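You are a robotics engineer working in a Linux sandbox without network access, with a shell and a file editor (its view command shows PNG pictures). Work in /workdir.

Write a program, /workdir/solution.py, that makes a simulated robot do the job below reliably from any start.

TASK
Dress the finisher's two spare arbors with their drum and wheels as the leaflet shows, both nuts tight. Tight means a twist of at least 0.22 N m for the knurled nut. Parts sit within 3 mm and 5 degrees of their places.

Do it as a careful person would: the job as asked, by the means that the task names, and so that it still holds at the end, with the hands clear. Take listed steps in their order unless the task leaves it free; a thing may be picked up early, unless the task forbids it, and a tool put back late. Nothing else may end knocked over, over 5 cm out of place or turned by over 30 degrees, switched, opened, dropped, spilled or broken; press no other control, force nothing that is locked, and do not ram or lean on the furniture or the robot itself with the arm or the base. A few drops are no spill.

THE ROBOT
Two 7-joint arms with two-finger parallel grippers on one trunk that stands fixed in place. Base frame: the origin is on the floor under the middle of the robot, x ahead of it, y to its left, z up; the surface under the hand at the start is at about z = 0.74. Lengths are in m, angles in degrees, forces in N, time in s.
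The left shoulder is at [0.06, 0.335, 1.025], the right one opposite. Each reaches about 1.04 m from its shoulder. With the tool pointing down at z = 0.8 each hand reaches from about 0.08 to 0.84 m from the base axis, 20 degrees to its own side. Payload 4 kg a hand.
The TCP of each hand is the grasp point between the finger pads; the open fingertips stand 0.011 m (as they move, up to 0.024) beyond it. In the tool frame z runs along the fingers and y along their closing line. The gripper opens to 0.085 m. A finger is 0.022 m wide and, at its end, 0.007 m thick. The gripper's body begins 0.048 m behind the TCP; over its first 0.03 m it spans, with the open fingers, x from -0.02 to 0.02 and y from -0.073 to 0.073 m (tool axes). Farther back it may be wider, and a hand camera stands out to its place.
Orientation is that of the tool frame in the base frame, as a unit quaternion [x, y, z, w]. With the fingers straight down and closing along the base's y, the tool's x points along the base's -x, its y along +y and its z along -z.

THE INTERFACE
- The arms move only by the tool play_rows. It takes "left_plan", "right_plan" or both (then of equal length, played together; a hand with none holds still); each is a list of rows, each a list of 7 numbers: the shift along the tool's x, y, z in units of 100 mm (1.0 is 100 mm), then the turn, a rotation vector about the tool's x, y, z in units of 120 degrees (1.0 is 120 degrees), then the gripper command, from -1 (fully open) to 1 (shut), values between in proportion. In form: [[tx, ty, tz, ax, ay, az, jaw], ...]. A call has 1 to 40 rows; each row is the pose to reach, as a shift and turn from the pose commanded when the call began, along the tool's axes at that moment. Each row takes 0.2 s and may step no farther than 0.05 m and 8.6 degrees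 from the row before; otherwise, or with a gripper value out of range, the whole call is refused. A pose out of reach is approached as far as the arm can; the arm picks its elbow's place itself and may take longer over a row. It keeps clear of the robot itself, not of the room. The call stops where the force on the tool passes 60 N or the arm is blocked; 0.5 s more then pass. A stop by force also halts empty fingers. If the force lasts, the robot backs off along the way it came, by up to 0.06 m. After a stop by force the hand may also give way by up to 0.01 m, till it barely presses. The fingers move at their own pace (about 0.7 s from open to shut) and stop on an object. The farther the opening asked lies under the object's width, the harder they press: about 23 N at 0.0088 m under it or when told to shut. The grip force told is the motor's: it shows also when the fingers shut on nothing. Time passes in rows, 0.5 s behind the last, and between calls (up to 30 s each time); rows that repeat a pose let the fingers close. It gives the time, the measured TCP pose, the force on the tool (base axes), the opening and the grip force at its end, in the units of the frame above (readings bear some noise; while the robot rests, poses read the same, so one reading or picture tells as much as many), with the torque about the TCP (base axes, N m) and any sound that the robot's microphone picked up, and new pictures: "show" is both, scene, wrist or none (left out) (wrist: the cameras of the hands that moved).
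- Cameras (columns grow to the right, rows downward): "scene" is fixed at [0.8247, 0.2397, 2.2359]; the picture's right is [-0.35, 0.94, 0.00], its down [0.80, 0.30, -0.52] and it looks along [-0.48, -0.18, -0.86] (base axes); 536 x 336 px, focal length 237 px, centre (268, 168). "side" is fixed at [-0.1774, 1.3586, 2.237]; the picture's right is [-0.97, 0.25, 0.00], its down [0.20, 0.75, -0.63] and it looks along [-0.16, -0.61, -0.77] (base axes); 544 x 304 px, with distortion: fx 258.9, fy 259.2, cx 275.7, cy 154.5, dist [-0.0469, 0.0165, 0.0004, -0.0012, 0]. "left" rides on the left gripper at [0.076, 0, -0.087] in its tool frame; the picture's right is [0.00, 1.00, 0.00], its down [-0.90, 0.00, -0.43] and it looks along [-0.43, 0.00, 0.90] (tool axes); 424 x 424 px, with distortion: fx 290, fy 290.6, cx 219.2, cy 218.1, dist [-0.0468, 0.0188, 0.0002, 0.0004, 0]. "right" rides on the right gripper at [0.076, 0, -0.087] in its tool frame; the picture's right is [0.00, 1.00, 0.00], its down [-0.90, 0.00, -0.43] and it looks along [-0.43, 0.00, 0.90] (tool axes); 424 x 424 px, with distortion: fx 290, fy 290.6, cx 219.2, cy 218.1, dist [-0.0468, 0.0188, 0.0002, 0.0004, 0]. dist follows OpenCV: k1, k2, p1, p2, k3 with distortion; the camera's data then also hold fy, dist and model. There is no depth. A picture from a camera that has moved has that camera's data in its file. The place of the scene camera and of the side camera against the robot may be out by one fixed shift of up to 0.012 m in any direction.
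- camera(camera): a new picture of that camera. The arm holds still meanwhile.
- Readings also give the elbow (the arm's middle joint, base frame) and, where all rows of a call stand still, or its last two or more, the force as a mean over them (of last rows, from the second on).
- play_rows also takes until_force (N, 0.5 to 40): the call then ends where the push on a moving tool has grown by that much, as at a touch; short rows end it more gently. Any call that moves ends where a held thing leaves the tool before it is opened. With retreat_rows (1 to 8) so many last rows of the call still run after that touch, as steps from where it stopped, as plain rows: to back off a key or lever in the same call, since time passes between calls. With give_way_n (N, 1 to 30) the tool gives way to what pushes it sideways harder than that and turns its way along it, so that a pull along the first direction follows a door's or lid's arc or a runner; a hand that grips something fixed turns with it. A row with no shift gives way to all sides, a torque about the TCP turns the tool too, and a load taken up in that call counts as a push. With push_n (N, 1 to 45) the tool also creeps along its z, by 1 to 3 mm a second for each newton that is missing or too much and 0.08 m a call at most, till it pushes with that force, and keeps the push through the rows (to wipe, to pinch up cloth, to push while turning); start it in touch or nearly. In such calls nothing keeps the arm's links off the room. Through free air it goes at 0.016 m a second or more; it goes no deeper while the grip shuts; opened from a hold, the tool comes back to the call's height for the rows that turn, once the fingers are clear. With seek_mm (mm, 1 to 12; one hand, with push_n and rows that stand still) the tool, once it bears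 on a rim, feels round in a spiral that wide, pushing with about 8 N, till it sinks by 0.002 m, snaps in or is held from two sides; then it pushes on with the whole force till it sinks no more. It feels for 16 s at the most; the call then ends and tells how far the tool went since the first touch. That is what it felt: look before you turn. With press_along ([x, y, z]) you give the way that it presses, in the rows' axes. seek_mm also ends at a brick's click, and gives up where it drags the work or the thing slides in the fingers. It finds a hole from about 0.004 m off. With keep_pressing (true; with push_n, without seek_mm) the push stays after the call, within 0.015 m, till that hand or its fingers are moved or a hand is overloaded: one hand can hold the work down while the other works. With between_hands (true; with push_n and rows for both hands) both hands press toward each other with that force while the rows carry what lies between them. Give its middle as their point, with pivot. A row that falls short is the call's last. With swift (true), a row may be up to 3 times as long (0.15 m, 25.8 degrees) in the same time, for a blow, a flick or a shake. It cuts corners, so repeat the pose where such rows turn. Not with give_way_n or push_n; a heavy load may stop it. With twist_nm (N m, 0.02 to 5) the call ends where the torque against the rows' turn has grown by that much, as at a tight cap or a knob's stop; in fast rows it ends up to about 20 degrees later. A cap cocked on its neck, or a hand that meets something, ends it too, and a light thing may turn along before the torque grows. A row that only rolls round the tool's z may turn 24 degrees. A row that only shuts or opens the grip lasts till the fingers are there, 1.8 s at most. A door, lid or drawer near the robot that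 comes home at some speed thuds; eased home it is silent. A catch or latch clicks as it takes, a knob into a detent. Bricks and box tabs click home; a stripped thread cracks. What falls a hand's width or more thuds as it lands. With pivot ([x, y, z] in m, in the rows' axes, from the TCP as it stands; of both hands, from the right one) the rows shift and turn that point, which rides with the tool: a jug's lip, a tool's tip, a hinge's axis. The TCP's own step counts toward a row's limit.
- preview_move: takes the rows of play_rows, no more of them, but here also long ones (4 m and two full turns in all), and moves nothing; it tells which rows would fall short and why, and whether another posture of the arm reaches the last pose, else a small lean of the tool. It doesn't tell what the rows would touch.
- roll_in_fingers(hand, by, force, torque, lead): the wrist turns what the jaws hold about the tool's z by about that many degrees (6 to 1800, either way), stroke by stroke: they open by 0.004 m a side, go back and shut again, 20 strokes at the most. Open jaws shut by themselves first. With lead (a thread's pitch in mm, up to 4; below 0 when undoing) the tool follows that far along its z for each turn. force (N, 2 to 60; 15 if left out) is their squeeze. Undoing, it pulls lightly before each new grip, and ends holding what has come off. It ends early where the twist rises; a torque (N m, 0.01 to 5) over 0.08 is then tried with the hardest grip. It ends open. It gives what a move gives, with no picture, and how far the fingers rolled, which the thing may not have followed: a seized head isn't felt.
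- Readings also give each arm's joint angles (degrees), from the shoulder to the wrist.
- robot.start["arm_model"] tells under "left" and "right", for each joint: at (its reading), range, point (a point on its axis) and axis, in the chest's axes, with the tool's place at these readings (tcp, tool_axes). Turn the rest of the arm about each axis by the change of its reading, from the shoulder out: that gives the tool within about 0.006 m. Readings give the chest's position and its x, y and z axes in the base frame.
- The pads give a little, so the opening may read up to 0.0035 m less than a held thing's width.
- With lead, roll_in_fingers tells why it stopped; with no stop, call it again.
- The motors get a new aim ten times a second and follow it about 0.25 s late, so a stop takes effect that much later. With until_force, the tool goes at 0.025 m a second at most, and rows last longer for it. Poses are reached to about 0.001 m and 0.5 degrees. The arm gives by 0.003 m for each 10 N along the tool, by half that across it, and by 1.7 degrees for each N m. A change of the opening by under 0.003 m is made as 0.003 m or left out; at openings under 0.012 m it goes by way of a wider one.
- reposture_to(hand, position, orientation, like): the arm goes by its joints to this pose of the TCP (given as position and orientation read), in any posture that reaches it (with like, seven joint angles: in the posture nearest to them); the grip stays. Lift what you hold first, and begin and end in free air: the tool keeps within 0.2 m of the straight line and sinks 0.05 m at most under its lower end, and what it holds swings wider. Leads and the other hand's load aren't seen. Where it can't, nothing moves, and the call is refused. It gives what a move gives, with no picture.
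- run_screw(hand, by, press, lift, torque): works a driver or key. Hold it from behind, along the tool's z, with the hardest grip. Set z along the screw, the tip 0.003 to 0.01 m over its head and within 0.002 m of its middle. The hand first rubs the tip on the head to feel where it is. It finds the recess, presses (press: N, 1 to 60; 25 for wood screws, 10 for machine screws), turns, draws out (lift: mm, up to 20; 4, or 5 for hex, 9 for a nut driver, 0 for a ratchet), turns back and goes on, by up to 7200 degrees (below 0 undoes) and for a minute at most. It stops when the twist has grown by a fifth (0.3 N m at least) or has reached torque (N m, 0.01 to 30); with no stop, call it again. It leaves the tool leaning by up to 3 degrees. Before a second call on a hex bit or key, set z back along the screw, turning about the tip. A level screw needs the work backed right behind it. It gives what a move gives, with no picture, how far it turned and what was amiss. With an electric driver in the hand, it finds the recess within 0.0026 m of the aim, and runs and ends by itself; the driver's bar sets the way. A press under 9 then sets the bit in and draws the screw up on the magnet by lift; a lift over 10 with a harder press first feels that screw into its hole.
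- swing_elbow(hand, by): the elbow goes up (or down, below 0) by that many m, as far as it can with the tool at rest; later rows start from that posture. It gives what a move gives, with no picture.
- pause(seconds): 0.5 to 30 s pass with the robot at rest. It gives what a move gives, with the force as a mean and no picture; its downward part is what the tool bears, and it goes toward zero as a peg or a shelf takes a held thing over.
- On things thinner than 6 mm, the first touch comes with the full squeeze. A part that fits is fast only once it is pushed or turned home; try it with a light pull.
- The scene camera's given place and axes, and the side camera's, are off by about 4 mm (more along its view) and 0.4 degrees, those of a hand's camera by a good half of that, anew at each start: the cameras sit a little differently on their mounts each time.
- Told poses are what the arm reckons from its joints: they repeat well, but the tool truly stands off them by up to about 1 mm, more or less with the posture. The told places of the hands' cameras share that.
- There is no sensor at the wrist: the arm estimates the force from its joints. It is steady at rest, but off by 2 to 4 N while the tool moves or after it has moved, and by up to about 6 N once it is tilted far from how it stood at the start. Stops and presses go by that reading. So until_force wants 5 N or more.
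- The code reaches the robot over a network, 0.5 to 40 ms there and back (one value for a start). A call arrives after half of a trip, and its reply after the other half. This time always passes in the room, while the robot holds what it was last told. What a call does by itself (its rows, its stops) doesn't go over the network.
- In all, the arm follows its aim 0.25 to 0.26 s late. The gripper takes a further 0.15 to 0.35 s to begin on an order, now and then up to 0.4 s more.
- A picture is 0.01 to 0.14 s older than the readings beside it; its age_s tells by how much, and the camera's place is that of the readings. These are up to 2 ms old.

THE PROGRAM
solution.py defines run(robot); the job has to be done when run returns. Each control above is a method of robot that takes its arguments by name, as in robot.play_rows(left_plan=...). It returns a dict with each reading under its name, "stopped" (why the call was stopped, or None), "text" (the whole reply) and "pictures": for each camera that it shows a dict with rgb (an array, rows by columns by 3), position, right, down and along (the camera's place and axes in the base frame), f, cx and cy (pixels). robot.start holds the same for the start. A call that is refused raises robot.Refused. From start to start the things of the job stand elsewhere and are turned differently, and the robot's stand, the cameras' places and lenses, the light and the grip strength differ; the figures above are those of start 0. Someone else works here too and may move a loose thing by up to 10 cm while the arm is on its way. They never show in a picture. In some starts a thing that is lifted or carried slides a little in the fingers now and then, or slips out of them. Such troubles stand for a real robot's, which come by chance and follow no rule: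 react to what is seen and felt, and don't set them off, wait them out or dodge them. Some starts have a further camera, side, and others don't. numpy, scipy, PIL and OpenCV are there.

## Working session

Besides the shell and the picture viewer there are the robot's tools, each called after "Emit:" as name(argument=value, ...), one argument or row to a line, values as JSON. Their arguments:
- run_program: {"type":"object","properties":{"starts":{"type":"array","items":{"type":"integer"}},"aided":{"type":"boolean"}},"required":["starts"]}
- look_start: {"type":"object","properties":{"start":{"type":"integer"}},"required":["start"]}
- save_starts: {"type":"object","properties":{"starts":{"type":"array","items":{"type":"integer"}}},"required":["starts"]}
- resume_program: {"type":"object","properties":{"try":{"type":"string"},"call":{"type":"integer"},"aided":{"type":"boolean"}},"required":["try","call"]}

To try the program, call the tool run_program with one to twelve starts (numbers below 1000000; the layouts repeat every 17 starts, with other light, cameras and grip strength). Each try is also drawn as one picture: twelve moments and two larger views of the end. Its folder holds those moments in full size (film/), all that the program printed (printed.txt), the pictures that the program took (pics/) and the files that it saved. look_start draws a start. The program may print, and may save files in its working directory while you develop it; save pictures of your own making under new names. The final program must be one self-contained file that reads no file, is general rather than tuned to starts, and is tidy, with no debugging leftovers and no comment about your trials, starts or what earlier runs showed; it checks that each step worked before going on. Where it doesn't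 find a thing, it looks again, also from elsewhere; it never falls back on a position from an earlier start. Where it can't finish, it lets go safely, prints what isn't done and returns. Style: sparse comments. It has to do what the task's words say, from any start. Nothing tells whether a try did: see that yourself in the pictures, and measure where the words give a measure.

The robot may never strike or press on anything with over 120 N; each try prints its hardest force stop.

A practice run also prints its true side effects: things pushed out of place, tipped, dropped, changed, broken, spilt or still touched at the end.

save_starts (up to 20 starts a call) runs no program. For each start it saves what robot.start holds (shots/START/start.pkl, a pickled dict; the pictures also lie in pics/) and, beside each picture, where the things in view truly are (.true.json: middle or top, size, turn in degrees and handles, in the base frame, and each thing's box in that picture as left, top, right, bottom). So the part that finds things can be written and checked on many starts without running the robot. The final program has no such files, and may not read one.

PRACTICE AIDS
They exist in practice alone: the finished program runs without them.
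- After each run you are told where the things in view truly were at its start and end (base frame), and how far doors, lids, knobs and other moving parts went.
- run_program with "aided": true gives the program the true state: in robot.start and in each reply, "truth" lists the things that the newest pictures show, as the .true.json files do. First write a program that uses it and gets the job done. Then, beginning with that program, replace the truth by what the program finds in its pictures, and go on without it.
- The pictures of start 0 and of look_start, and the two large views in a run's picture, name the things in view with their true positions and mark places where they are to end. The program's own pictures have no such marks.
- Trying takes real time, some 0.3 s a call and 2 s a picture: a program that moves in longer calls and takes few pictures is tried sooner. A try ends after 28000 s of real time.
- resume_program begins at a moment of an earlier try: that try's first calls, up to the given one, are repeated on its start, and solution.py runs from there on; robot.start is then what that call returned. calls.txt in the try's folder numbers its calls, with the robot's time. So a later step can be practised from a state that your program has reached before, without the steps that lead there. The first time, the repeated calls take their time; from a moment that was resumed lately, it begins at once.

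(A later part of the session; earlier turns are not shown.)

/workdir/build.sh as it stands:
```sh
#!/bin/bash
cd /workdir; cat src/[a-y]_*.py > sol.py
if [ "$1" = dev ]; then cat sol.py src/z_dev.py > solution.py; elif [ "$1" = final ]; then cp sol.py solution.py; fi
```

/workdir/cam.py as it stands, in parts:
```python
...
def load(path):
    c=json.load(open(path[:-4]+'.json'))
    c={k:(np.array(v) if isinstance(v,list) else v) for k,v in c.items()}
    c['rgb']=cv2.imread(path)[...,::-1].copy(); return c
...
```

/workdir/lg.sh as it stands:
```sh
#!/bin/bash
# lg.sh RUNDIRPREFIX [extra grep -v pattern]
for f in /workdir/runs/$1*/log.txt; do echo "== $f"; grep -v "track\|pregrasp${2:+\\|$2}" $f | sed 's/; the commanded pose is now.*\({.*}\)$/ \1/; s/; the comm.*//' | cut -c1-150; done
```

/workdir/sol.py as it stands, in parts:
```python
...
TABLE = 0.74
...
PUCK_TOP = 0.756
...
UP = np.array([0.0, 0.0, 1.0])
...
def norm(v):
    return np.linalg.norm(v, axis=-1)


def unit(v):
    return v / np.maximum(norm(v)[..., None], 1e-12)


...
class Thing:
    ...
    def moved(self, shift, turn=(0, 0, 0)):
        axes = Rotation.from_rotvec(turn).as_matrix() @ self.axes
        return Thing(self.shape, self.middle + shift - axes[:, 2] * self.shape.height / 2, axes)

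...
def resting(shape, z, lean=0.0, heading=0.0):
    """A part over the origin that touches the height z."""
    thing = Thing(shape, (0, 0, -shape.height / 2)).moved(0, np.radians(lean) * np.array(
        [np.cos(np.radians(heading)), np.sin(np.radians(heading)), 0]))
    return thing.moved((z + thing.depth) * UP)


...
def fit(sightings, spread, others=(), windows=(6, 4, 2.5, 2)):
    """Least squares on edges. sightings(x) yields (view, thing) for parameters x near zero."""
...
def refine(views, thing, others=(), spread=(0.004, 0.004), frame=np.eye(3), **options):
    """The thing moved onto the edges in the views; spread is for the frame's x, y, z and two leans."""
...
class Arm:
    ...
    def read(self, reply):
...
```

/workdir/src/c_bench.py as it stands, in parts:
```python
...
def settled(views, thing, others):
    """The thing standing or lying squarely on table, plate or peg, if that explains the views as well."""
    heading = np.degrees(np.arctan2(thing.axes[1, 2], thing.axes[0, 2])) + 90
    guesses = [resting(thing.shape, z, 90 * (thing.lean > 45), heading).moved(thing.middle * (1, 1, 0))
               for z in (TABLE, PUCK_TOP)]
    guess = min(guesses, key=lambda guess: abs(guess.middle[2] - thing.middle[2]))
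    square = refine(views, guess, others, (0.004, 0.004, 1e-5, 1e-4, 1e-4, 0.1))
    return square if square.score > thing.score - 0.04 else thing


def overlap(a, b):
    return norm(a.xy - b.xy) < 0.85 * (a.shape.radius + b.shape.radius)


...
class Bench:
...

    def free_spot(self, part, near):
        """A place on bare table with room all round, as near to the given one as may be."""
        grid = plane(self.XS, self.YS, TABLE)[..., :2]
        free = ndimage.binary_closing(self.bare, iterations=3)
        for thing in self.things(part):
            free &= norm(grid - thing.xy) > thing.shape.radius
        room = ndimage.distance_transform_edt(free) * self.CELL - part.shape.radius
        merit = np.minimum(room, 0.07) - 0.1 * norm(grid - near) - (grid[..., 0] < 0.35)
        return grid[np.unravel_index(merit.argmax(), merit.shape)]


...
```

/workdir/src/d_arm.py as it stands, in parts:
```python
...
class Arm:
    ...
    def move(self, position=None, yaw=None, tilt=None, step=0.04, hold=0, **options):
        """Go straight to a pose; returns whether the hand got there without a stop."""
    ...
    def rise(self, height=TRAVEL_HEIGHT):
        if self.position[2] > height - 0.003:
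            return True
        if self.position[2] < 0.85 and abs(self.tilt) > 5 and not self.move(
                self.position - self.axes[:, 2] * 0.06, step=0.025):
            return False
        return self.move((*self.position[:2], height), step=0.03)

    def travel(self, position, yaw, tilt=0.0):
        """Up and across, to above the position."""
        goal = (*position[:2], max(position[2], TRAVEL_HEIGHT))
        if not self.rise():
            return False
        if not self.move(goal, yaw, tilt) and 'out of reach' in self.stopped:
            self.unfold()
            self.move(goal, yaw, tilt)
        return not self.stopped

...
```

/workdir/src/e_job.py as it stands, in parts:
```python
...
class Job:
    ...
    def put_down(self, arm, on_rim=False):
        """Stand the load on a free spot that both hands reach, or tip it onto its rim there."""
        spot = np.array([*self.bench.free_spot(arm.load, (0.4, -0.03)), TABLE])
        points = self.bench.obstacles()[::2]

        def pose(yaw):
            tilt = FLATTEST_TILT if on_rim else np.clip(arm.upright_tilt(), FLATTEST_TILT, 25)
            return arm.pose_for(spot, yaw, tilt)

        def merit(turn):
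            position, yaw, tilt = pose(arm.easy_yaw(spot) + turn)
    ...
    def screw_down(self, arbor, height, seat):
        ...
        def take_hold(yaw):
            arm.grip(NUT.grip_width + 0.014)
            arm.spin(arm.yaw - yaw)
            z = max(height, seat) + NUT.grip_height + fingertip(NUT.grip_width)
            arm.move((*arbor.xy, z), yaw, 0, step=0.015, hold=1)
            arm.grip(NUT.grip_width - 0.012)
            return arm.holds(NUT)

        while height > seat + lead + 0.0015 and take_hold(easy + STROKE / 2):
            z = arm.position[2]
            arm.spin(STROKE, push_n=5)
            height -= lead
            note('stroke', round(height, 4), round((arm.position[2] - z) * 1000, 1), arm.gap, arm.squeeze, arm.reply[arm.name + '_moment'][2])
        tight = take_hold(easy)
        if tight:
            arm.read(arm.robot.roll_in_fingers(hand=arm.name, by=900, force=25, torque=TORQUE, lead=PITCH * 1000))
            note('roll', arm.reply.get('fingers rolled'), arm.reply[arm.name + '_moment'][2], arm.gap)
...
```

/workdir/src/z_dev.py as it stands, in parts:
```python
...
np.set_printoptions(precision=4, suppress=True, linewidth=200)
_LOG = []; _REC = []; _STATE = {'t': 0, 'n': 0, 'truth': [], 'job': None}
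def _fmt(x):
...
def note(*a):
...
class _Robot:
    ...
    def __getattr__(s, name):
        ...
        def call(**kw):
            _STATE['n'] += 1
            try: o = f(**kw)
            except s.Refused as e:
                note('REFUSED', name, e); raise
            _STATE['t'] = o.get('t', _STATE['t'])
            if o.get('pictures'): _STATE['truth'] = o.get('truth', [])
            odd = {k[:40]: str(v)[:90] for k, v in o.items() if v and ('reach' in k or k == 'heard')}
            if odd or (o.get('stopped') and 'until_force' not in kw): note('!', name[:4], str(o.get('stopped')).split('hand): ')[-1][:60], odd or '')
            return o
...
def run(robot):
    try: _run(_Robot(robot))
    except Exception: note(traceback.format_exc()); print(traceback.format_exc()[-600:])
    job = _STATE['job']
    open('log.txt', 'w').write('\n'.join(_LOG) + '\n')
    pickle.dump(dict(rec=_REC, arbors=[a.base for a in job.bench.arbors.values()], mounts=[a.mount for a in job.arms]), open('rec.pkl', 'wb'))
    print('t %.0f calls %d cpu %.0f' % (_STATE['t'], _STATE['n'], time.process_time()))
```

View /workdir/v/a.png

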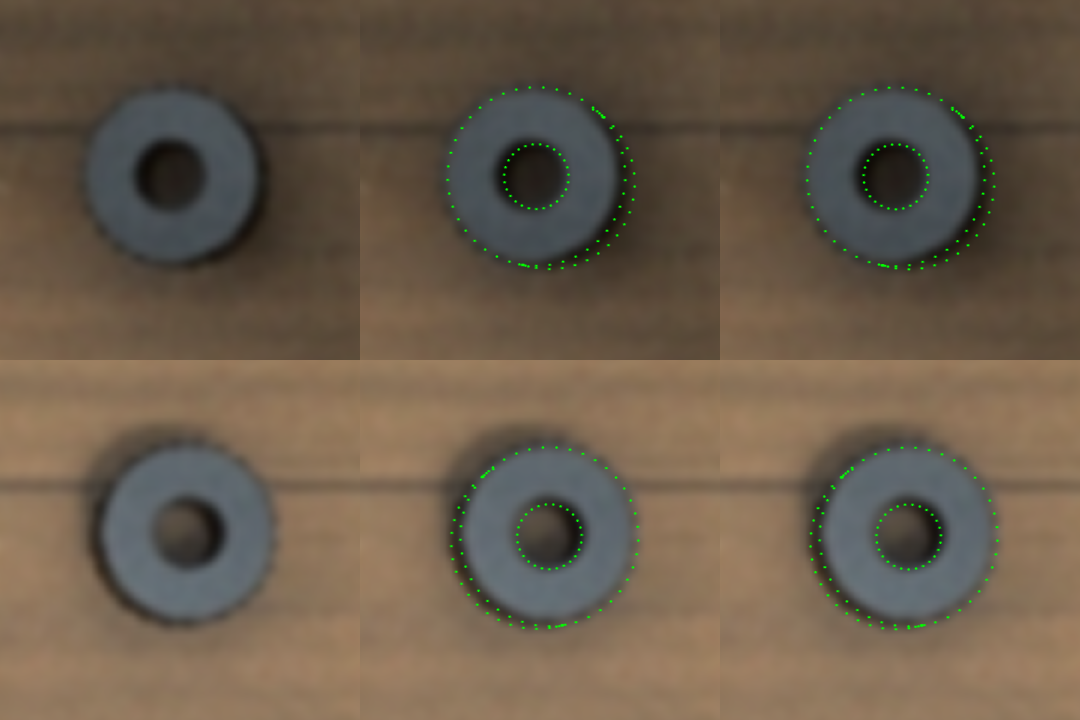

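View /workdir/runs/015_start36/film.png

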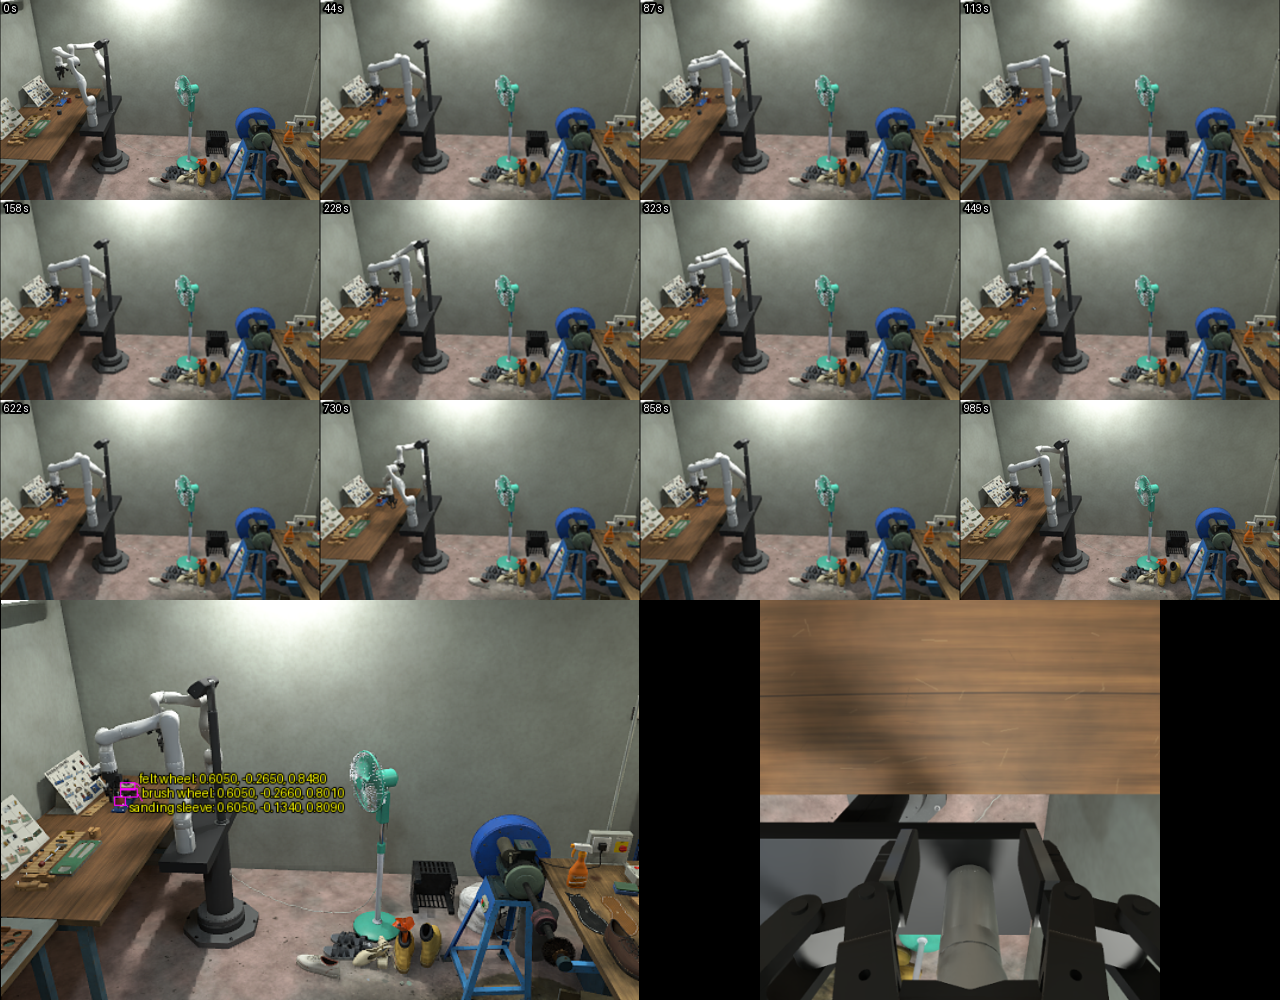

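```bash
cd /workdir && python - <<'E'
p='src/c_bench.py'; s=open(p).read()
a=s.index("    guesses = [resting(thing.shape, z, 90"); b=s.index("def overlap(")
s=s[:a]+'''    fits = [thing]
    for z in (TABLE, PUCK_TOP):
        guess = resting(thing.shape, z, 90 * (thing.lean > 45), heading).moved(thing.middle * (1, 1, 0))
        fits.append(refine(views, guess, others, (0.004, 0.004, 1e-5, 1e-4, 1e-4, 0.1)))
        fits[-1].score *= 1.08
    return max(fits, key=lambda fit: fit.score)


'''+s[b:]
s=s.replace("key=lambda fit: fit.score","key=lambda option: option.score")
open(p,'w').write(s)
E
./build.sh dev
```

```text
(no output)
```

Emit:
run_program(
  starts=[37,39,40],
  aided=true,
)

```text
start 37: the program ran to its end; ended at 1032 s after 568 calls; force stops 0; side effects: none; picture: runs/016_start37/film.png
truly, at the start (base frame, m): steel flange middle [0.733, 0.067, 0.76], turned -94.0 degrees; rubber drum middle [0.406, 0.31, 0.765], turned 98.0 degrees; sanding sleeve middle [0.525, 0.241, 0.765], turned 11.0 degrees; steel flange middle [0.728, -0.023, 0.76], turned -94.0 degrees; steel flange middle [0.722, -0.113, 0.76], turned -94.0 degrees; brush wheel middle [0.419, -0.028, 0.757], turned 4.0 degrees; brass spacer middle [0.382, 0.226, 0.747], turned -37.0 degrees; felt wheel middle [0.429, -0.174, 0.756], turned -108.0 degrees; steel flange middle [0.716, -0.203, 0.76], turned -94.0 degrees; knurled nut middle [0.619, -0.049, 0.747], turned -65.0 degrees; knurled nut middle [0.624, 0.019, 0.747], turned -153.0 degrees
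truly, at the end (base frame, m): steel flange middle [0.555, -0.066, 0.78], turned 109.0 degrees; rubber drum middle [0.555, 0.066, 0.809], turned 44.0 degrees; sanding sleeve middle [0.555, 0.065, 0.809], turned -61.0 degrees; steel flange middle [0.555, 0.066, 0.838], turned 146.0 degrees; steel flange middle [0.555, 0.066, 0.78], turned -109.0 degrees; brush wheel middle [0.555, -0.066, 0.801], turned -24.0 degrees; brass spacer middle [0.555, -0.066, 0.825], turned -98.0 degrees; felt wheel middle [0.555, -0.066, 0.848], turned -132.0 degrees; steel flange middle [0.555, -0.066, 0.868], turned -105.0 degrees; knurled nut middle [0.555, -0.066, 0.88], turned -14.0 degrees; flange board middle [0.725, -0.068, 0.748], turned -94.0 degrees; heel block middle [0.56, 0.42, 0.763], turned -90.0 degrees
Both arbors are dressed and both nuts are tight.
t 1032 calls 568 cpu 28

start 39: the program ran to its end; ended at 915 s after 484 calls; force stops 0; side effects: none; picture: runs/016_start39/film.png
truly, at the start (base frame, m): steel flange middle [0.692, -0.024, 0.76], turned -90.0 degrees; rubber drum middle [0.459, -0.018, 0.765], turned 153.0 degrees; sanding sleeve middle [0.51, 0.09, 0.765], turned 127.0 degrees; steel flange middle [0.692, -0.114, 0.76], turned -90.0 degrees; steel flange middle [0.692, -0.204, 0.76], turned -90.0 degrees; brush wheel middle [0.444, -0.234, 0.757], turned 175.0 degrees; brass spacer middle [0.609, 0.188, 0.747], turned -102.0 degrees; felt wheel middle [0.722, -0.494, 0.756], turned -168.0 degrees; steel flange middle [0.691, -0.294, 0.76], turned -90.0 degrees; knurled nut middle [0.815, 0.106, 0.747], turned -23.0 degrees; knurled nut middle [0.619, -0.124, 0.747], turned 124.0 degrees; heel block middle [0.56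, 0.27, 0.763], turned -90.0 degrees
truly, at the end (base frame, m): steel flange middle [0.556, -0.084, 0.838], turned -117.0 degrees; rubber drum middle [0.555, -0.084, 0.809], turned 100.0 degrees; sanding sleeve middle [0.555, -0.085, 0.809], turned 78.0 degrees; steel flange middle [0.555, -0.216, 0.78], turned -174.0 degrees; steel flange middle [0.555, -0.084, 0.78], turned -157.0 degrees; brush wheel middle [0.555, -0.216, 0.801], turned 141.0 degrees; felt wheel middle [0.555, -0.216, 0.848], turned -158.0 degrees; steel flange middle [0.555, -0.216, 0.868], turned -94.0 degrees; knurled nut middle [0.555, -0.216, 0.88], turned -147.0 degrees; knurled nut middle [0.555, -0.084, 0.849], turned 97.0 degrees; heel block middle [0.56, 0.27, 0.763], turned -90.0 degrees; spreader spindle middle [0.665, 0.527, 0.77], turned -90.0 degrees
Both arbors are dressed and both nuts are tight.
t 914 calls 484 cpu 19

start 40: the program ran to its end; ended at 917 s after 498 calls; force stops 0; side effects: none; picture: runs/016_start40/film.png
truly, at the start (base frame, m): steel flange middle [0.711, 0.008, 0.76], turned -90.0 degrees; rubber drum middle [0.465, -0.034, 0.765], turned 133.0 degrees; sanding sleeve middle [0.567, 0.078, 0.765], turned 18.0 degrees; steel flange middle [0.711, -0.082, 0.76], turned -90.0 degrees; steel flange middle [0.711, -0.172, 0.76], turned -90.0 degrees; brush wheel middle [0.526, -0.274, 0.757], turned 30.0 degrees; brass spacer middle [0.702, 0.076, 0.747], turned -131.0 degrees; felt wheel middle [0.673, -0.372, 0.756], turned 82.0 degrees; steel flange middle [0.71, -0.262, 0.76], turned -90.0 degrees; knurled nut middle [0.64, -0.028, 0.747], turned 93.0 degrees; knurled nut middle [0.517, 0.173, 0.747], turned -42.0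 degrees; heel block middle [0.56, 0.32, 0.763], turned -90.0 degrees; flange board middle [0.711, -0.127, 0.748], turned -90.0 degrees
truly, at the end (base frame, m): steel flange middle [0.556, -0.166, 0.868], turned -96.0 degrees; rubber drum middle [0.555, -0.034, 0.809], turned 98.0 degrees; sanding sleeve middle [0.554, -0.034, 0.809], turned -21.0 degrees; steel flange middle [0.555, -0.166, 0.78], turned -123.0 degrees; steel flange middle [0.555, -0.033, 0.78], turned -172.0 degrees; brush wheel middle [0.555, -0.166, 0.801], turned 22.0 degrees; brass spacer middle [0.555, -0.166, 0.825], turned -166.0 degrees; felt wheel middle [0.555, -0.165, 0.848], turned 86.0 degrees; steel flange middle [0.556, -0.034, 0.838], turned -97.0 degrees; knurled nut middle [0.555, -0.034, 0.849], turned 114.0 degrees; knurled nut middle [0.555, -0.166, 0.88], turned -90.0 degrees; heel block middle [0.56, 0.32, 0.763], turned -90.0 degrees
Both arbors are dressed and both nuts are tight.
t 917 calls 498 cpu 20
```

```bash
cd /workdir && ./lg.sh 016 'stroke\|last\| down 0.00[01]\|load 0.[78]\| on .* 0.[789]'
```

```text
== /workdir/runs/016_start37/log.txt
   62 #36 fetch flange [0.7220 -0.1128 0.7560] 0 right -161 0 0.0107
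  104 #60 fetch flange [0.7276 -0.0232 0.7560] 0 left 142 -12 0.0107
  141 #81 put down [0.3550 0.1100 0.7400] -70 -12 1.039
  155 #89 fetch flange [0.7340 0.0659 0.7560] 0 left 138 -12 0.0118
  170 #100 ! play the held thing left the tool {'heard': 'thud'}
  171 #101 LOST flange [0.7212 0.0763 0.9421]
  182 #108 hunt flange [0.7052 0.0757 0.7506] 23 0.88 err -0.3 -0.1 0.3 tilt 22
  182 #108 fetch flange [0.7052 0.0757 0.7506] 23 left 148 0 0.0116
  204 #119 put down [0.5700 -0.2100 0.7400] -130 21 1.024
  220 #128 fetch flange [0.5700 -0.2100 0.7400] 0 right -166 0 0.0604
  260 #153 fetch rubber drum [0.4083 0.3084 0.7400] 0 left 176 0 0.0311
  279 #165 put down [0.5650 -0.2050 0.7400] 0 0 0.04
  292 #172 fetch rubber drum [0.5650 -0.2050 0.7400] 0 right -166 0 0.0503
  302 #176 fetch rubber drum [0.5515 -0.1877 0.7400] 0 right -163 0 0.0349
  337 #200 fetch sanding sleeve [0.5276 0.2397 0.7400] 0 left 168 0 0.0742
  358 #212 put down [0.5650 -0.2100 0.7400] 0 0 0.04
  363 #214 ! play the held thing left the tool {'heard': 'thud'}
  364 #215 LOST sanding sleeve [0.5474 -0.1916 0.8447]
  374 #222 hunt sanding sleeve [0.5443 -0.1872 0.7400] 0 0.82 err -0.7 -0.2 -0.2 tilt 0
  374 #222 fetch sanding sleeve [0.5443 -0.1872 0.7400] 0 right -163 0 0.0324
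  410 #245 shut in knurled nut 0.004032 0.001279
  428 #256 put down [0.4700 0.1750 0.7400] 40 0 1.04
  439 #263 fetch brush wheel [0.4184 -0.0277 0.7400] 0 right -139 0 0.0526
  474 #286 fetch brass spacer [0.3834 0.2256 0.7400] 0 right -120 0 0.0438
  510 #310 fetch felt wheel [0.4283 -0.1737 0.7400] 0 right -156 0 0.0589
  544 #334 fetch flange [0.3550 0.1100 0.7400] 0 right -124 0 0.0999
  577 #357 fetch flange [0.7162 -0.2026 0.7560] 0 right -169 0 0.0107
  611 #381 fetch knurled nut [0.6244 0.0174 0.7400] 0 right -168 0 0.0093
  630 #396 load 0.56 [-0.3 -0.1 19.0] 0.4 err -0.4 -0.2 0.5 tilt 0
  634 #399 down 0.0022 [0.5549 0.0659 0.8527]
  643 #405 on knurled nut 0.6 [0.0 0.2 10.1] 1.3 err -0.3 -0.2 -0.0 tilt 0
  799 #453 ! roll the twist at the wrist rose to the torque asked for 
  799 #453 roll 275 -0.12 0.048
  822 #471 on knurled nut 0.69 [-0.1 0.2 -0.1] 1 err -0.4 -0.2 -0.3 tilt 0
  822 #471 fetch knurled nut [0.4700 0.1750 0.7400] 0 right -129 0 0.0321
  842 #486 load 0.54 [-0.6 -0.3 18.6] 1 err -0.6 -0.0 0.1 tilt 0
  844 #488 down 0.003 [0.5544 -0.0659 0.8835]
  854 #494 on knurled nut 0.64 [0.1 0.0 11.1] 0.5 err -0.3 -0.2 -0.1 tilt 0
 1008 #548 ! roll the twist at the wrist rose to the torque asked for 
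 1008 #548 roll 11 -0.18 0.048
 1032 #568 ! play the arm was blocked (upper arm on something outside); the co 
== /workdir/runs/016_start39/log.txt
   60 #35 fetch flange [0.6920 -0.2042 0.7560] 0 right -108 0 0.0113
  103 #59 fetch flange [0.6925 -0.1142 0.7560] 0 right -101 0 0.0116
  139 #83 fetch rubber drum [0.4593 -0.0180 0.7400] 0 right -142 0 0.0258
  174 #107 fetch sanding sleeve [0.5109 0.0893 0.7400] 0 right -137 0 0.0806
  199 #125 down 0.0471 [0.5553 -0.0840 0.8301]
  215 #126 ! play it sank and bears again, or is held from two sides
  215 #126 seek -0.0118 [0.5529 -0.0855 0.7712]
  225 #132 fetch brush wheel [0.4448 -0.2341 0.7400] 0 right -145 0 0.02
  260 #155 fetch brass spacer [0.6094 0.1874 0.7400] 0 left 185 0 0.0116
  298 #175 put down [0.3550 -0.0450 0.7400] 0 0 1.04
  308 #182 fetch brass spacer [0.3550 -0.0450 0.7400] 0 right -135 0 0.1051
  349 #205 fetch felt wheel [0.7214 -0.4946 0.7400] 0 right -194 0 0.0605
  386 #229 fetch flange [0.6929 -0.0241 0.7560] 0 right -154 0 0.0107
  422 #253 fetch flange [0.6917 -0.2943 0.7560] 0 right -176 0 0.0107
  456 #276 fetch knurled nut [0.6193 -0.1238 0.7400] 0 right -169 0 0.0062
  477 #291 load 0.56 [-1.1 0.0 18.0] 1.1 err -0.1 0.2 0.6 tilt 0
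  480 #294 down 0.0026 [0.5547 -0.0845 0.8531]
  490 #300 on knurled nut 0.63 [-0.1 0.2 10.1] 0.2 err -0.4 -0.1 -0.1 tilt 0
  645 #348 ! roll the twist at the wrist rose to the torque asked for 
  645 #348 roll 279 0.18 0.0513
  669 #366 fetch knurled nut [0.8155 0.1061 0.7400] 0 left 163 -12 0.0268
  690 #379 put down [0.3500 -0.0400 0.7400] -40 -12 1.04
  702 #387 fetch knurled nut [0.3500 -0.0400 0.7400] 0 right -135 0 0.1086
  725 #402 load 0.56 [-0.4 -0.5 17.9] 0.8 err -0.9 -0.1 0.8 tilt 0
  727 #404 down 0.0035 [0.5550 -0.2157 0.8839]
  738 #410 on knurled nut 0.66 [0.3 0.2 10.8] 1.1 err -0.2 -0.1 -0.4 tilt 0
  890 #464 ! roll the twist at the wrist rose to the torque asked for 
  890 #464 roll 2 0.14 0.048
== /workdir/runs/016_start40/log.txt
   60 #36 fetch flange [0.7112 -0.1719 0.7560] 0 right -106 0 0.0115
  102 #60 fetch flange [0.7119 0.0090 0.7560] 0 left 143 -12 0.0113
  139 #81 put down [0.3500 0.0050 0.7400] 50 -12 1.04
  150 #89 fetch flange [0.7111 -0.0820 0.7560] 0 right -159 0 0.0107
  188 #113 fetch rubber drum [0.4656 -0.0349 0.7400] 0 right -144 0 0.0215
  223 #137 fetch sanding sleeve [0.5681 0.0791 0.7400] 0 right -141 0 0.0302
  247 #155 down 0.0474 [0.5551 -0.0333 0.8304]
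  256 #156 ! play it sank and bears again, or is held from two sides
  256 #156 seek 0 [0.5549 -0.0341 0.7830]
  266 #162 fetch brush wheel [0.5268 -0.2757 0.7400] 0 right -173 0 0.0295
  302 #186 fetch brass spacer [0.7028 0.0763 0.7400] 0 left 128 0 0.0112
  322 #198 put down [0.3850 -0.1000 0.7400] 0 0 1.04
  334 #205 fetch brass spacer [0.3850 -0.1000 0.7400] 0 right -144 0 0.0444
  375 #229 fetch felt wheel [0.6741 -0.3730 0.7400] 0 right -184 0 0.0465
  410 #253 fetch flange [0.7113 -0.2619 0.7560] 0 right -174 0 0.0107
  444 #276 fetch flange [0.3500 0.0050 0.7400] 0 right -130 0 0.1065
  460 #289 hunt flange [0.3181 -0.0677 0.7400] 0 0.99 err 0.1 -0.7 0.0 tilt 0
  460 #289 fetch flange [0.3181 -0.0677 0.7400] 0 right -134 0 0.1273
  495 #311 fetch knurled nut [0.6409 -0.0278 0.7400] 0 right -222 0 0.0107
  516 #325 load 0.63 [0.4 -0.1 19.0] 1 err -0.6 0.3 -0.6 tilt 0
  528 #334 on knurled nut 0.64 [-0.2 0.0 10.1] 1.2 err 0.0 0.1 -0.1 tilt 0
  684 #382 ! roll the twist at the wrist rose to the torque asked for 
  684 #382 roll 294 0.18 0.0476
  706 #400 fetch knurled nut [0.5175 0.1736 0.7400] 0 right -132 0 0.0746
  727 #415 load 0.66 [-0.3 0.0 19.0] 1.3 err -0.8 0.1 -0.1 tilt 0
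  730 #418 down 0.0025 [0.5547 -0.1660 0.8830]
  740 #424 on knurled nut 0.61 [0.2 0.0 10.7] 0.1 err 0.3 0.1 -0.4 tilt 0
  893 #478 ! roll the twist at the wrist rose to the torque asked for 
  893 #478 roll 0 0.17 0.0488
```

```bash
cd /workdir && python - <<'E'
p='src/z_dev.py'; s=open(p).read()
s=s.replace("_LOG = []; _REC = [];","_LOG = []; _REC = []; _TRACE = [];")
s=s.replace("            if o.get('pictures')","            if 'right_elbow' in o: _TRACE.append((_STATE['n'], name, {k: o[k] for k in o if k.split('_')[0] in ('left', 'right')}))\n            if o.get('pictures')")
s=s.replace("dict(rec=_REC,","dict(rec=_REC, trace=_TRACE,")
open(p,'w').write(s)
p='src/e_job.py'; s=open(p).read()
s=s.replace("while height > seat + lead + 0.0015 and","while height > seat + lead + 0.002 and")
s=s.replace("self.bench.free_spot(arm.load, (0.4, -0.03))","self.bench.free_spot(arm.load, (arm, self.worker))")
open(p,'w').write(s)
p='src/c_bench.py'; s=open(p).read()
s=s.replace('''    def free_spot(self, part, near):
        """A place on bare table with room all round, as near to the given one as may be."""''','''    def free_spot(self, part, arms):
        """A place on bare table with room all round that these arms reach."""''')
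s=s.replace('''        merit = np.minimum(room, 0.07) - 0.1 * norm(grid - near) - (grid[..., 0] < 0.35)
''','''        far = np.max([norm(grid - arm.shoulder[:2]) for arm in arms], 0) > 0.66
        merit = np.minimum(room, 0.07) - 0.1 * norm(grid - (0.42, -0.03)) - far - (grid[..., 0] < 0.35)
''')
open(p,'w').write(s)
E
./build.sh dev; tail -8 runs/016_start37/calls.txt; ls runs/016_start37/film
```

```text
561 1020.6 s play_rows
562 1021.5 s play_rows
563 1023.6 s play_rows
564 1023.6 s camera
565 1028.7 s play_rows
566 1028.7 s camera
567 1029.5 s play_rows
568 1032.1 s play_rows
00_0s.png
01_41s.png
02_81s.png
03_114s.png
04_162s.png
05_226s.png
06_316s.png
07_449s.png
08_617s.png
09_732s.png
10_890s.png
11_1032s.png
```

Emit:
run_program(
  starts=[37],
  aided=true,
)

```text
start 37: the program ran to its end; ended at 978 s after 535 calls; force stops 0; side effects: none; picture: runs/017_start37/film.png
truly, at the start (base frame, m): steel flange middle [0.733, 0.067, 0.76], turned -94.0 degrees; rubber drum middle [0.406, 0.31, 0.765], turned 98.0 degrees; sanding sleeve middle [0.525, 0.241, 0.765], turned 11.0 degrees; steel flange middle [0.728, -0.023, 0.76], turned -94.0 degrees; steel flange middle [0.722, -0.113, 0.76], turned -94.0 degrees; brush wheel middle [0.419, -0.028, 0.757], turned 4.0 degrees; brass spacer middle [0.382, 0.226, 0.747], turned -37.0 degrees; felt wheel middle [0.429, -0.174, 0.756], turned -108.0 degrees; steel flange middle [0.716, -0.203, 0.76], turned -94.0 degrees; knurled nut middle [0.619, -0.049, 0.747], turned -65.0 degrees; knurled nut middle [0.624, 0.019, 0.747], turned -153.0 degrees
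truly, at the end (base frame, m): steel flange middle [0.555, -0.066, 0.78], turned 157.0 degrees; rubber drum middle [0.555, 0.066, 0.809], turned -32.0 degrees; sanding sleeve middle [0.555, 0.066, 0.809], turned -51.0 degrees; steel flange middle [0.555, 0.066, 0.838], turned -176.0 degrees; steel flange middle [0.555, 0.066, 0.78], turned -117.0 degrees; brush wheel middle [0.555, -0.066, 0.801], turned -34.0 degrees; felt wheel middle [0.555, -0.066, 0.848], turned -132.0 degrees; steel flange middle [0.555, -0.066, 0.868], turned -105.0 degrees; knurled nut middle [0.555, -0.066, 0.88], turned -13.0 degrees; flange board middle [0.725, -0.068, 0.748], turned -94.0 degrees; heel block middle [0.56, 0.42, 0.763], turned -90.0 degrees
Both arbors are dressed and both nuts are tight.
t 978 calls 535 cpu 23
```

```bash
cd /workdir && ./lg.sh 017 'stroke\|last\| down 0.00[01]\|load 0.[5678]\| on .* 0.[6789]\|fetch.* 0 right' ; cat > tr.py <<'E'
import pickle,sys,glob,numpy as np
for f in sorted(glob.glob(f'/workdir/runs/{sys.argv[1]}*/rec.pkl')):
    T=pickle.load(open(f,'rb'))['trace']
    e=np.array([t[2]['right_elbow'] for t in T]); l=np.array([t[2]['left_elbow'] for t in T]); j=np.array([t[2]['right_joint angles'] for t in T])
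    k=np.argsort(e[:,1])[:3]
    print(f.split('/')[3],'right elbow y min',[(T[i][0],e[i,1]) for i in k],'z min %.2f'%e[:,2].min(),'left y',l[:,1].min(),l[:,1].max(),'z %.2f'%l[:,2].min(),'j7',j[:,6].min(),j[:,6].max())
    if len(sys.argv)>2:
        for n,name,o in T:
            if int(sys.argv[2])<=n<=int(sys.argv[3]): print(n,name[:4],o['right_position'],o['right_joint angles'],o['right_elbow'])
E
python tr.py 017
```

```text
== /workdir/runs/017_start37/log.txt
  103 #59 fetch flange [0.7280 -0.0228 0.7560] 0 left 102 -12 0.0114
  142 #81 put down [0.3700 0.1150 0.7400] -70 -12 1.039
  155 #89 fetch flange [0.7342 0.0660 0.7560] 0 left 148 -12 0.0115
  170 #100 put down [0.4650 0.1550 0.7400] -70 -12 1.028
  221 #132 fetch rubber drum [0.4083 0.3085 0.7400] 0 left 176 0 0.0312
  241 #144 put down [0.4650 0.1550 0.7400] -60 0 1.036
  290 #175 fetch sanding sleeve [0.5277 0.2398 0.7400] 0 left 168 0 0.0741
  310 #187 put down [0.4700 0.1750 0.7400] 0 0 1.04
  357 #218 shut in knurled nut 0.004106 0.001005
  374 #229 put down [0.4700 0.1750 0.7400] 40 0 1.04
  579 #371 down 0.0024 [0.5547 0.0659 0.8529]
  744 #425 ! roll the twist at the wrist rose to the torque asked for 
  744 #425 roll 275 -0.21 0.048
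  789 #461 down 0.0025 [0.5540 -0.0664 0.8828]
  954 #515 ! roll the twist at the wrist rose to the torque asked for 
  954 #515 roll 294 -0.13 0.0484
  978 #535 ! play the arm was blocked (upper arm on something outside); the co 
017_start37 right elbow y min [(535, np.float64(-0.445)), (500, np.float64(-0.3579)), (502, np.float64(-0.3579))] z min 1.17 left y 0.1141 0.347 z 1.13 j7 -143.3 143.4
```

```bash
cd /workdir && python tr.py 017 528 535; python tr.py 017 1 12; python tr.py 017 123 133
```

```text
017_start37 right elbow y min [(535, np.float64(-0.445)), (500, np.float64(-0.3579)), (502, np.float64(-0.3579))] z min 1.17 left y 0.1141 0.347 z 1.13 j7 -143.3 143.4
528 play [0.5544, -0.0664, 0.8973] [1.0, 54.5, -59.3, 73.0, 45.7, 76.7, -63.3] [0.399, -0.3329, 1.274]
529 play [0.5547, -0.0657, 0.9441] [1.7, 52.0, -61.2, 68.3, 44.1, 83.0, -61.5] [0.3879, -0.329, 1.2879]
530 play [0.555, -0.0659, 0.9445] [4.4, 48.4, -51.8, 68.2, 36.7, 79.6, -98.9] [0.371, -0.3141, 1.308]
532 play [0.5545, -0.0665, 0.9431] [-2.0, 61.0, -80.3, 68.6, 59.4, 92.1, 38.7] [0.4239, -0.3531, 1.2341]
534 play [0.5548, -0.0669, 0.9608] [-1.6, 59.6, -80.6, 66.7, 58.4, 93.8, 39.8] [0.4192, -0.351, 1.2431]
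535 play [0.4809, -0.1641, 1.0046] [-20.4, 46.6, -83.7, 85.8, 46.2, 88.2, 2.7] [0.3381, -0.445, 1.319]
017_start37 right elbow y min [(535, np.float64(-0.445)), (500, np.float64(-0.3579)), (502, np.float64(-0.3579))] z min 1.17 left y 0.1141 0.347 z 1.13 j7 -143.3 143.4
1 repo [0.4427, -0.1243, 1.1373] [8.3, 19.3, -30.5, 69.0, 9.7, 94.2, 143.4] [0.1949, -0.3159, 1.4231]
2 repo [0.4195, -0.3397, 1.0403] [0.4, 7.9, 2.7, 99.0, -0.5, 73.0, 32.5] [0.1181, -0.335, 1.4419]
3 play [0.3603, -0.33, 1.0801] [2.6, -1.2, 2.9, 101.4, 0.0, 79.9, 0.0] [0.0521, -0.3359, 1.445]
4 play [0.3603, -0.33, 1.0802] [2.6, -1.2, 2.9, 101.4, 0.0, 79.9, 0.1] [0.0521, -0.3359, 1.445]
6 play [0.3603, -0.33, 1.0801] [2.6, -1.2, 2.8, 101.4, 0.0, 79.9, 0.1] [0.0521, -0.3359, 1.445]
8 play [0.3603, -0.33, 1.0802] [2.6, -1.2, 2.8, 101.4, 0.0, 79.9, 0.1] [0.0521, -0.3359, 1.445]
9 play [0.4199, -0.3407, 1.0395] [5.7, -8.6, 7.2, 121.1, 0.9, 42.4, 0.9] [-0.0011, -0.3421, 1.441]
11 play [0.6608, -0.3387, 1.0401] [4.1, 23.5, 7.9, 83.1, -5.3, 48.6, 4.9] [0.2291, -0.323, 1.4101]
017_start37 right elbow y min [(535, np.float64(-0.445)), (500, np.float64(-0.3579)), (502, np.float64(-0.3579))] z min 1.17 left y 0.1141 0.347 z 1.13 j7 -143.3 143.4
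124 play [0.555, -0.0662, 0.9162] [23.8, 40.6, -7.8, 72.1, 5.5, 67.8, -31.8] [0.312, -0.225, 1.345]
125 play [0.5557, -0.0672, 0.916] [23.4, 40.7, -7.9, 71.9, 5.2, 68.0, -31.6] [0.314, -0.226, 1.344]
126 play [0.5542, -0.0666, 0.8435] [23.7, 45.3, -7.3, 77.5, 5.7, 57.8, -32.1] [0.335, -0.2149, 1.321]
127 play [0.5543, -0.0665, 0.8439] [23.8, 45.3, -7.3, 77.5, 5.7, 57.9, -32.1] [0.335, -0.2149, 1.321]
128 play [0.5547, -0.0658, 0.9447] [24.2, 39.4, -7.3, 68.9, 4.9, 72.6, -31.6] [0.305, -0.2259, 1.351]
129 play [0.5544, -0.0659, 0.9436] [29.3, 38.7, 2.5, 69.9, -1.7, 71.6, -73.3] [0.2921, -0.206, 1.3528]
131 play [0.5553, -0.0664, 0.9441] [11.8, 42.8, -32.4, 68.7, 21.9, 74.5, 60.7] [0.339, -0.278, 1.336]
133 play [0.5544, -0.0667, 0.9595] [11.9, 41.7, -32.5, 67.7, 21.7, 76.1, 60.9] [0.333, -0.2792, 1.341]
```

```bash
cd /workdir && python - <<'E'
p='src/d_arm.py'; s=open(p).read()
s=s.replace('''        if not self.rise():
            return False
        if not self.move(goal''','''        if not self.rise():
            return False
        self.raise_elbow()
        if not self.move(goal''')
s=s.replace('''    def travel(self''','''    def raise_elbow(self):
        """Long turns of the wrist swing the elbow out, where it could meet a wall."""
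        sideways = unit(np.cross(self.position - self.WRIST * self.axes[:, 2] - self.shoulder, UP))
        if abs((self.reply[self.name + '_elbow'] - self.shoulder) @ sideways) > 0.05:
            note('elbow', self.reply[self.name + '_elbow'], (self.reply[self.name + '_elbow'] - self.shoulder) @ sideways)
            self.read(self.robot.swing_elbow(hand=self.name, by=0.25))
            note('elbow', self.reply[self.name + '_elbow'], (self.reply[self.name + '_elbow'] - self.shoulder) @ sideways, self.stopped)

    def travel(self''')
open(p,'w').write(s)
E
./build.sh dev
```

```text
(no output)
```

Emit:
run_program(
  starts=[35,38],
  aided=true,
)

```text
start 35: the program ran to its end; ended at 1037 s after 554 calls; force stops 0; side effects: none; picture: runs/018_start35/film.png
truly, at the start (base frame, m): steel flange middle [0.655, 0.129, 0.76], turned -81.0 degrees; rubber drum middle [0.428, 0.186, 0.765], turned 145.0 degrees; sanding sleeve middle [0.455, 0.047, 0.765], turned -56.0 degrees; steel flange middle [0.669, 0.04, 0.76], turned -81.0 degrees; steel flange middle [0.683, -0.049, 0.76], turned -81.0 degrees; brush wheel middle [0.404, -0.176, 0.757], turned 146.0 degrees; brass spacer middle [0.502, 0.272, 0.747], turned -112.0 degrees; felt wheel middle [0.646, -0.337, 0.756], turned -11.0 degrees; steel flange middle [0.697, -0.138, 0.76], turned -81.0 degrees; knurled nut middle [0.781, 0.261, 0.747], turned -87.0 degrees; knurled nut middle [0.701, 0.287, 0.747], turned -92.0 degrees; flange board middle [0.676, -0.005, 0.748], turned -81.0 degrees
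truly, at the end (base frame, m): steel flange middle [0.555, -0.066, 0.868], turned -111.0 degrees; rubber drum middle [0.555, 0.066, 0.809], turned 88.0 degrees; sanding sleeve middle [0.555, 0.066, 0.809], turned -101.0 degrees; steel flange middle [0.555, 0.066, 0.838], turned -164.0 degrees; steel flange middle [0.555, 0.066, 0.78], turned -167.0 degrees; brush wheel middle [0.555, -0.066, 0.801], turned 113.0 degrees; felt wheel middle [0.555, -0.066, 0.848], turned -11.0 degrees; steel flange middle [0.555, -0.066, 0.78], turned -101.0 degrees; knurled nut middle [0.555, -0.066, 0.88], turned 174.0 degrees; heel block middle [0.56, 0.42, 0.763], turned -90.0 degrees
Both arbors are dressed and both nuts are tight.
t 1038 calls 554 cpu 30

start 38: the program ran to its end; ended at 1100 s after 580 calls; force stops 0; side effects: none; picture: runs/018_start38/film.png
truly, at the start (base frame, m): steel flange middle [0.663, 0.099, 0.76], turned -76.0 degrees; rubber drum middle [0.463, 0.309, 0.765], turned -149.0 degrees; sanding sleeve middle [0.58, 0.206, 0.765], turned 86.0 degrees; steel flange middle [0.685, 0.012, 0.76], turned -76.0 degrees; steel flange middle [0.707, -0.076, 0.76], turned -76.0 degrees; brush wheel middle [0.503, -0.242, 0.757], turned 88.0 degrees; brass spacer middle [0.653, 0.278, 0.747], turned -176.0 degrees; felt wheel middle [0.677, -0.348, 0.756], turned -101.0 degrees; steel flange middle [0.729, -0.163, 0.76], turned -76.0 degrees; knurled nut middle [0.459, 0.044, 0.747], turned -156.0 degrees; knurled nut middle [0.74, 0.242, 0.747], turned 127.0 degrees; heel block middle [0.56, 0.37, 0.763], turned -90.0 degrees; brass keeper middle [0.7, 0.36, 0.759], turned -90.0 degrees; thumb nut middle [0.665, 0.41, 0.753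], turned -90.0 degrees; toe link middle [0.7, 0.46, 0.759], turned -90.0 degrees; thumb nut middle [0.73, 0.41, 0.753], turned -90.0 degrees
truly, at the end (base frame, m): steel flange middle [0.555, -0.116, 0.868], turned -102.0 degrees; rubber drum middle [0.555, 0.016, 0.809], turned 129.0 degrees; sanding sleeve middle [0.555, 0.016, 0.809], turned 10.0 degrees; steel flange middle [0.555, -0.116, 0.78], turned -98.0 degrees; steel flange middle [0.555, 0.016, 0.78], turned -168.0 degrees; brush wheel middle [0.555, -0.116, 0.801], turned 68.0 degrees; felt wheel middle [0.555, -0.116, 0.848], turned -99.0 degrees; steel flange middle [0.555, 0.016, 0.838], turned -91.0 degrees; knurled nut middle [0.555, -0.116, 0.88], turned -68.0 degrees; heel block middle [0.56, 0.37, 0.763], turned -90.0 degrees
Both arbors are dressed and both nuts are tight.
t 1100 calls 580 cpu 31
```

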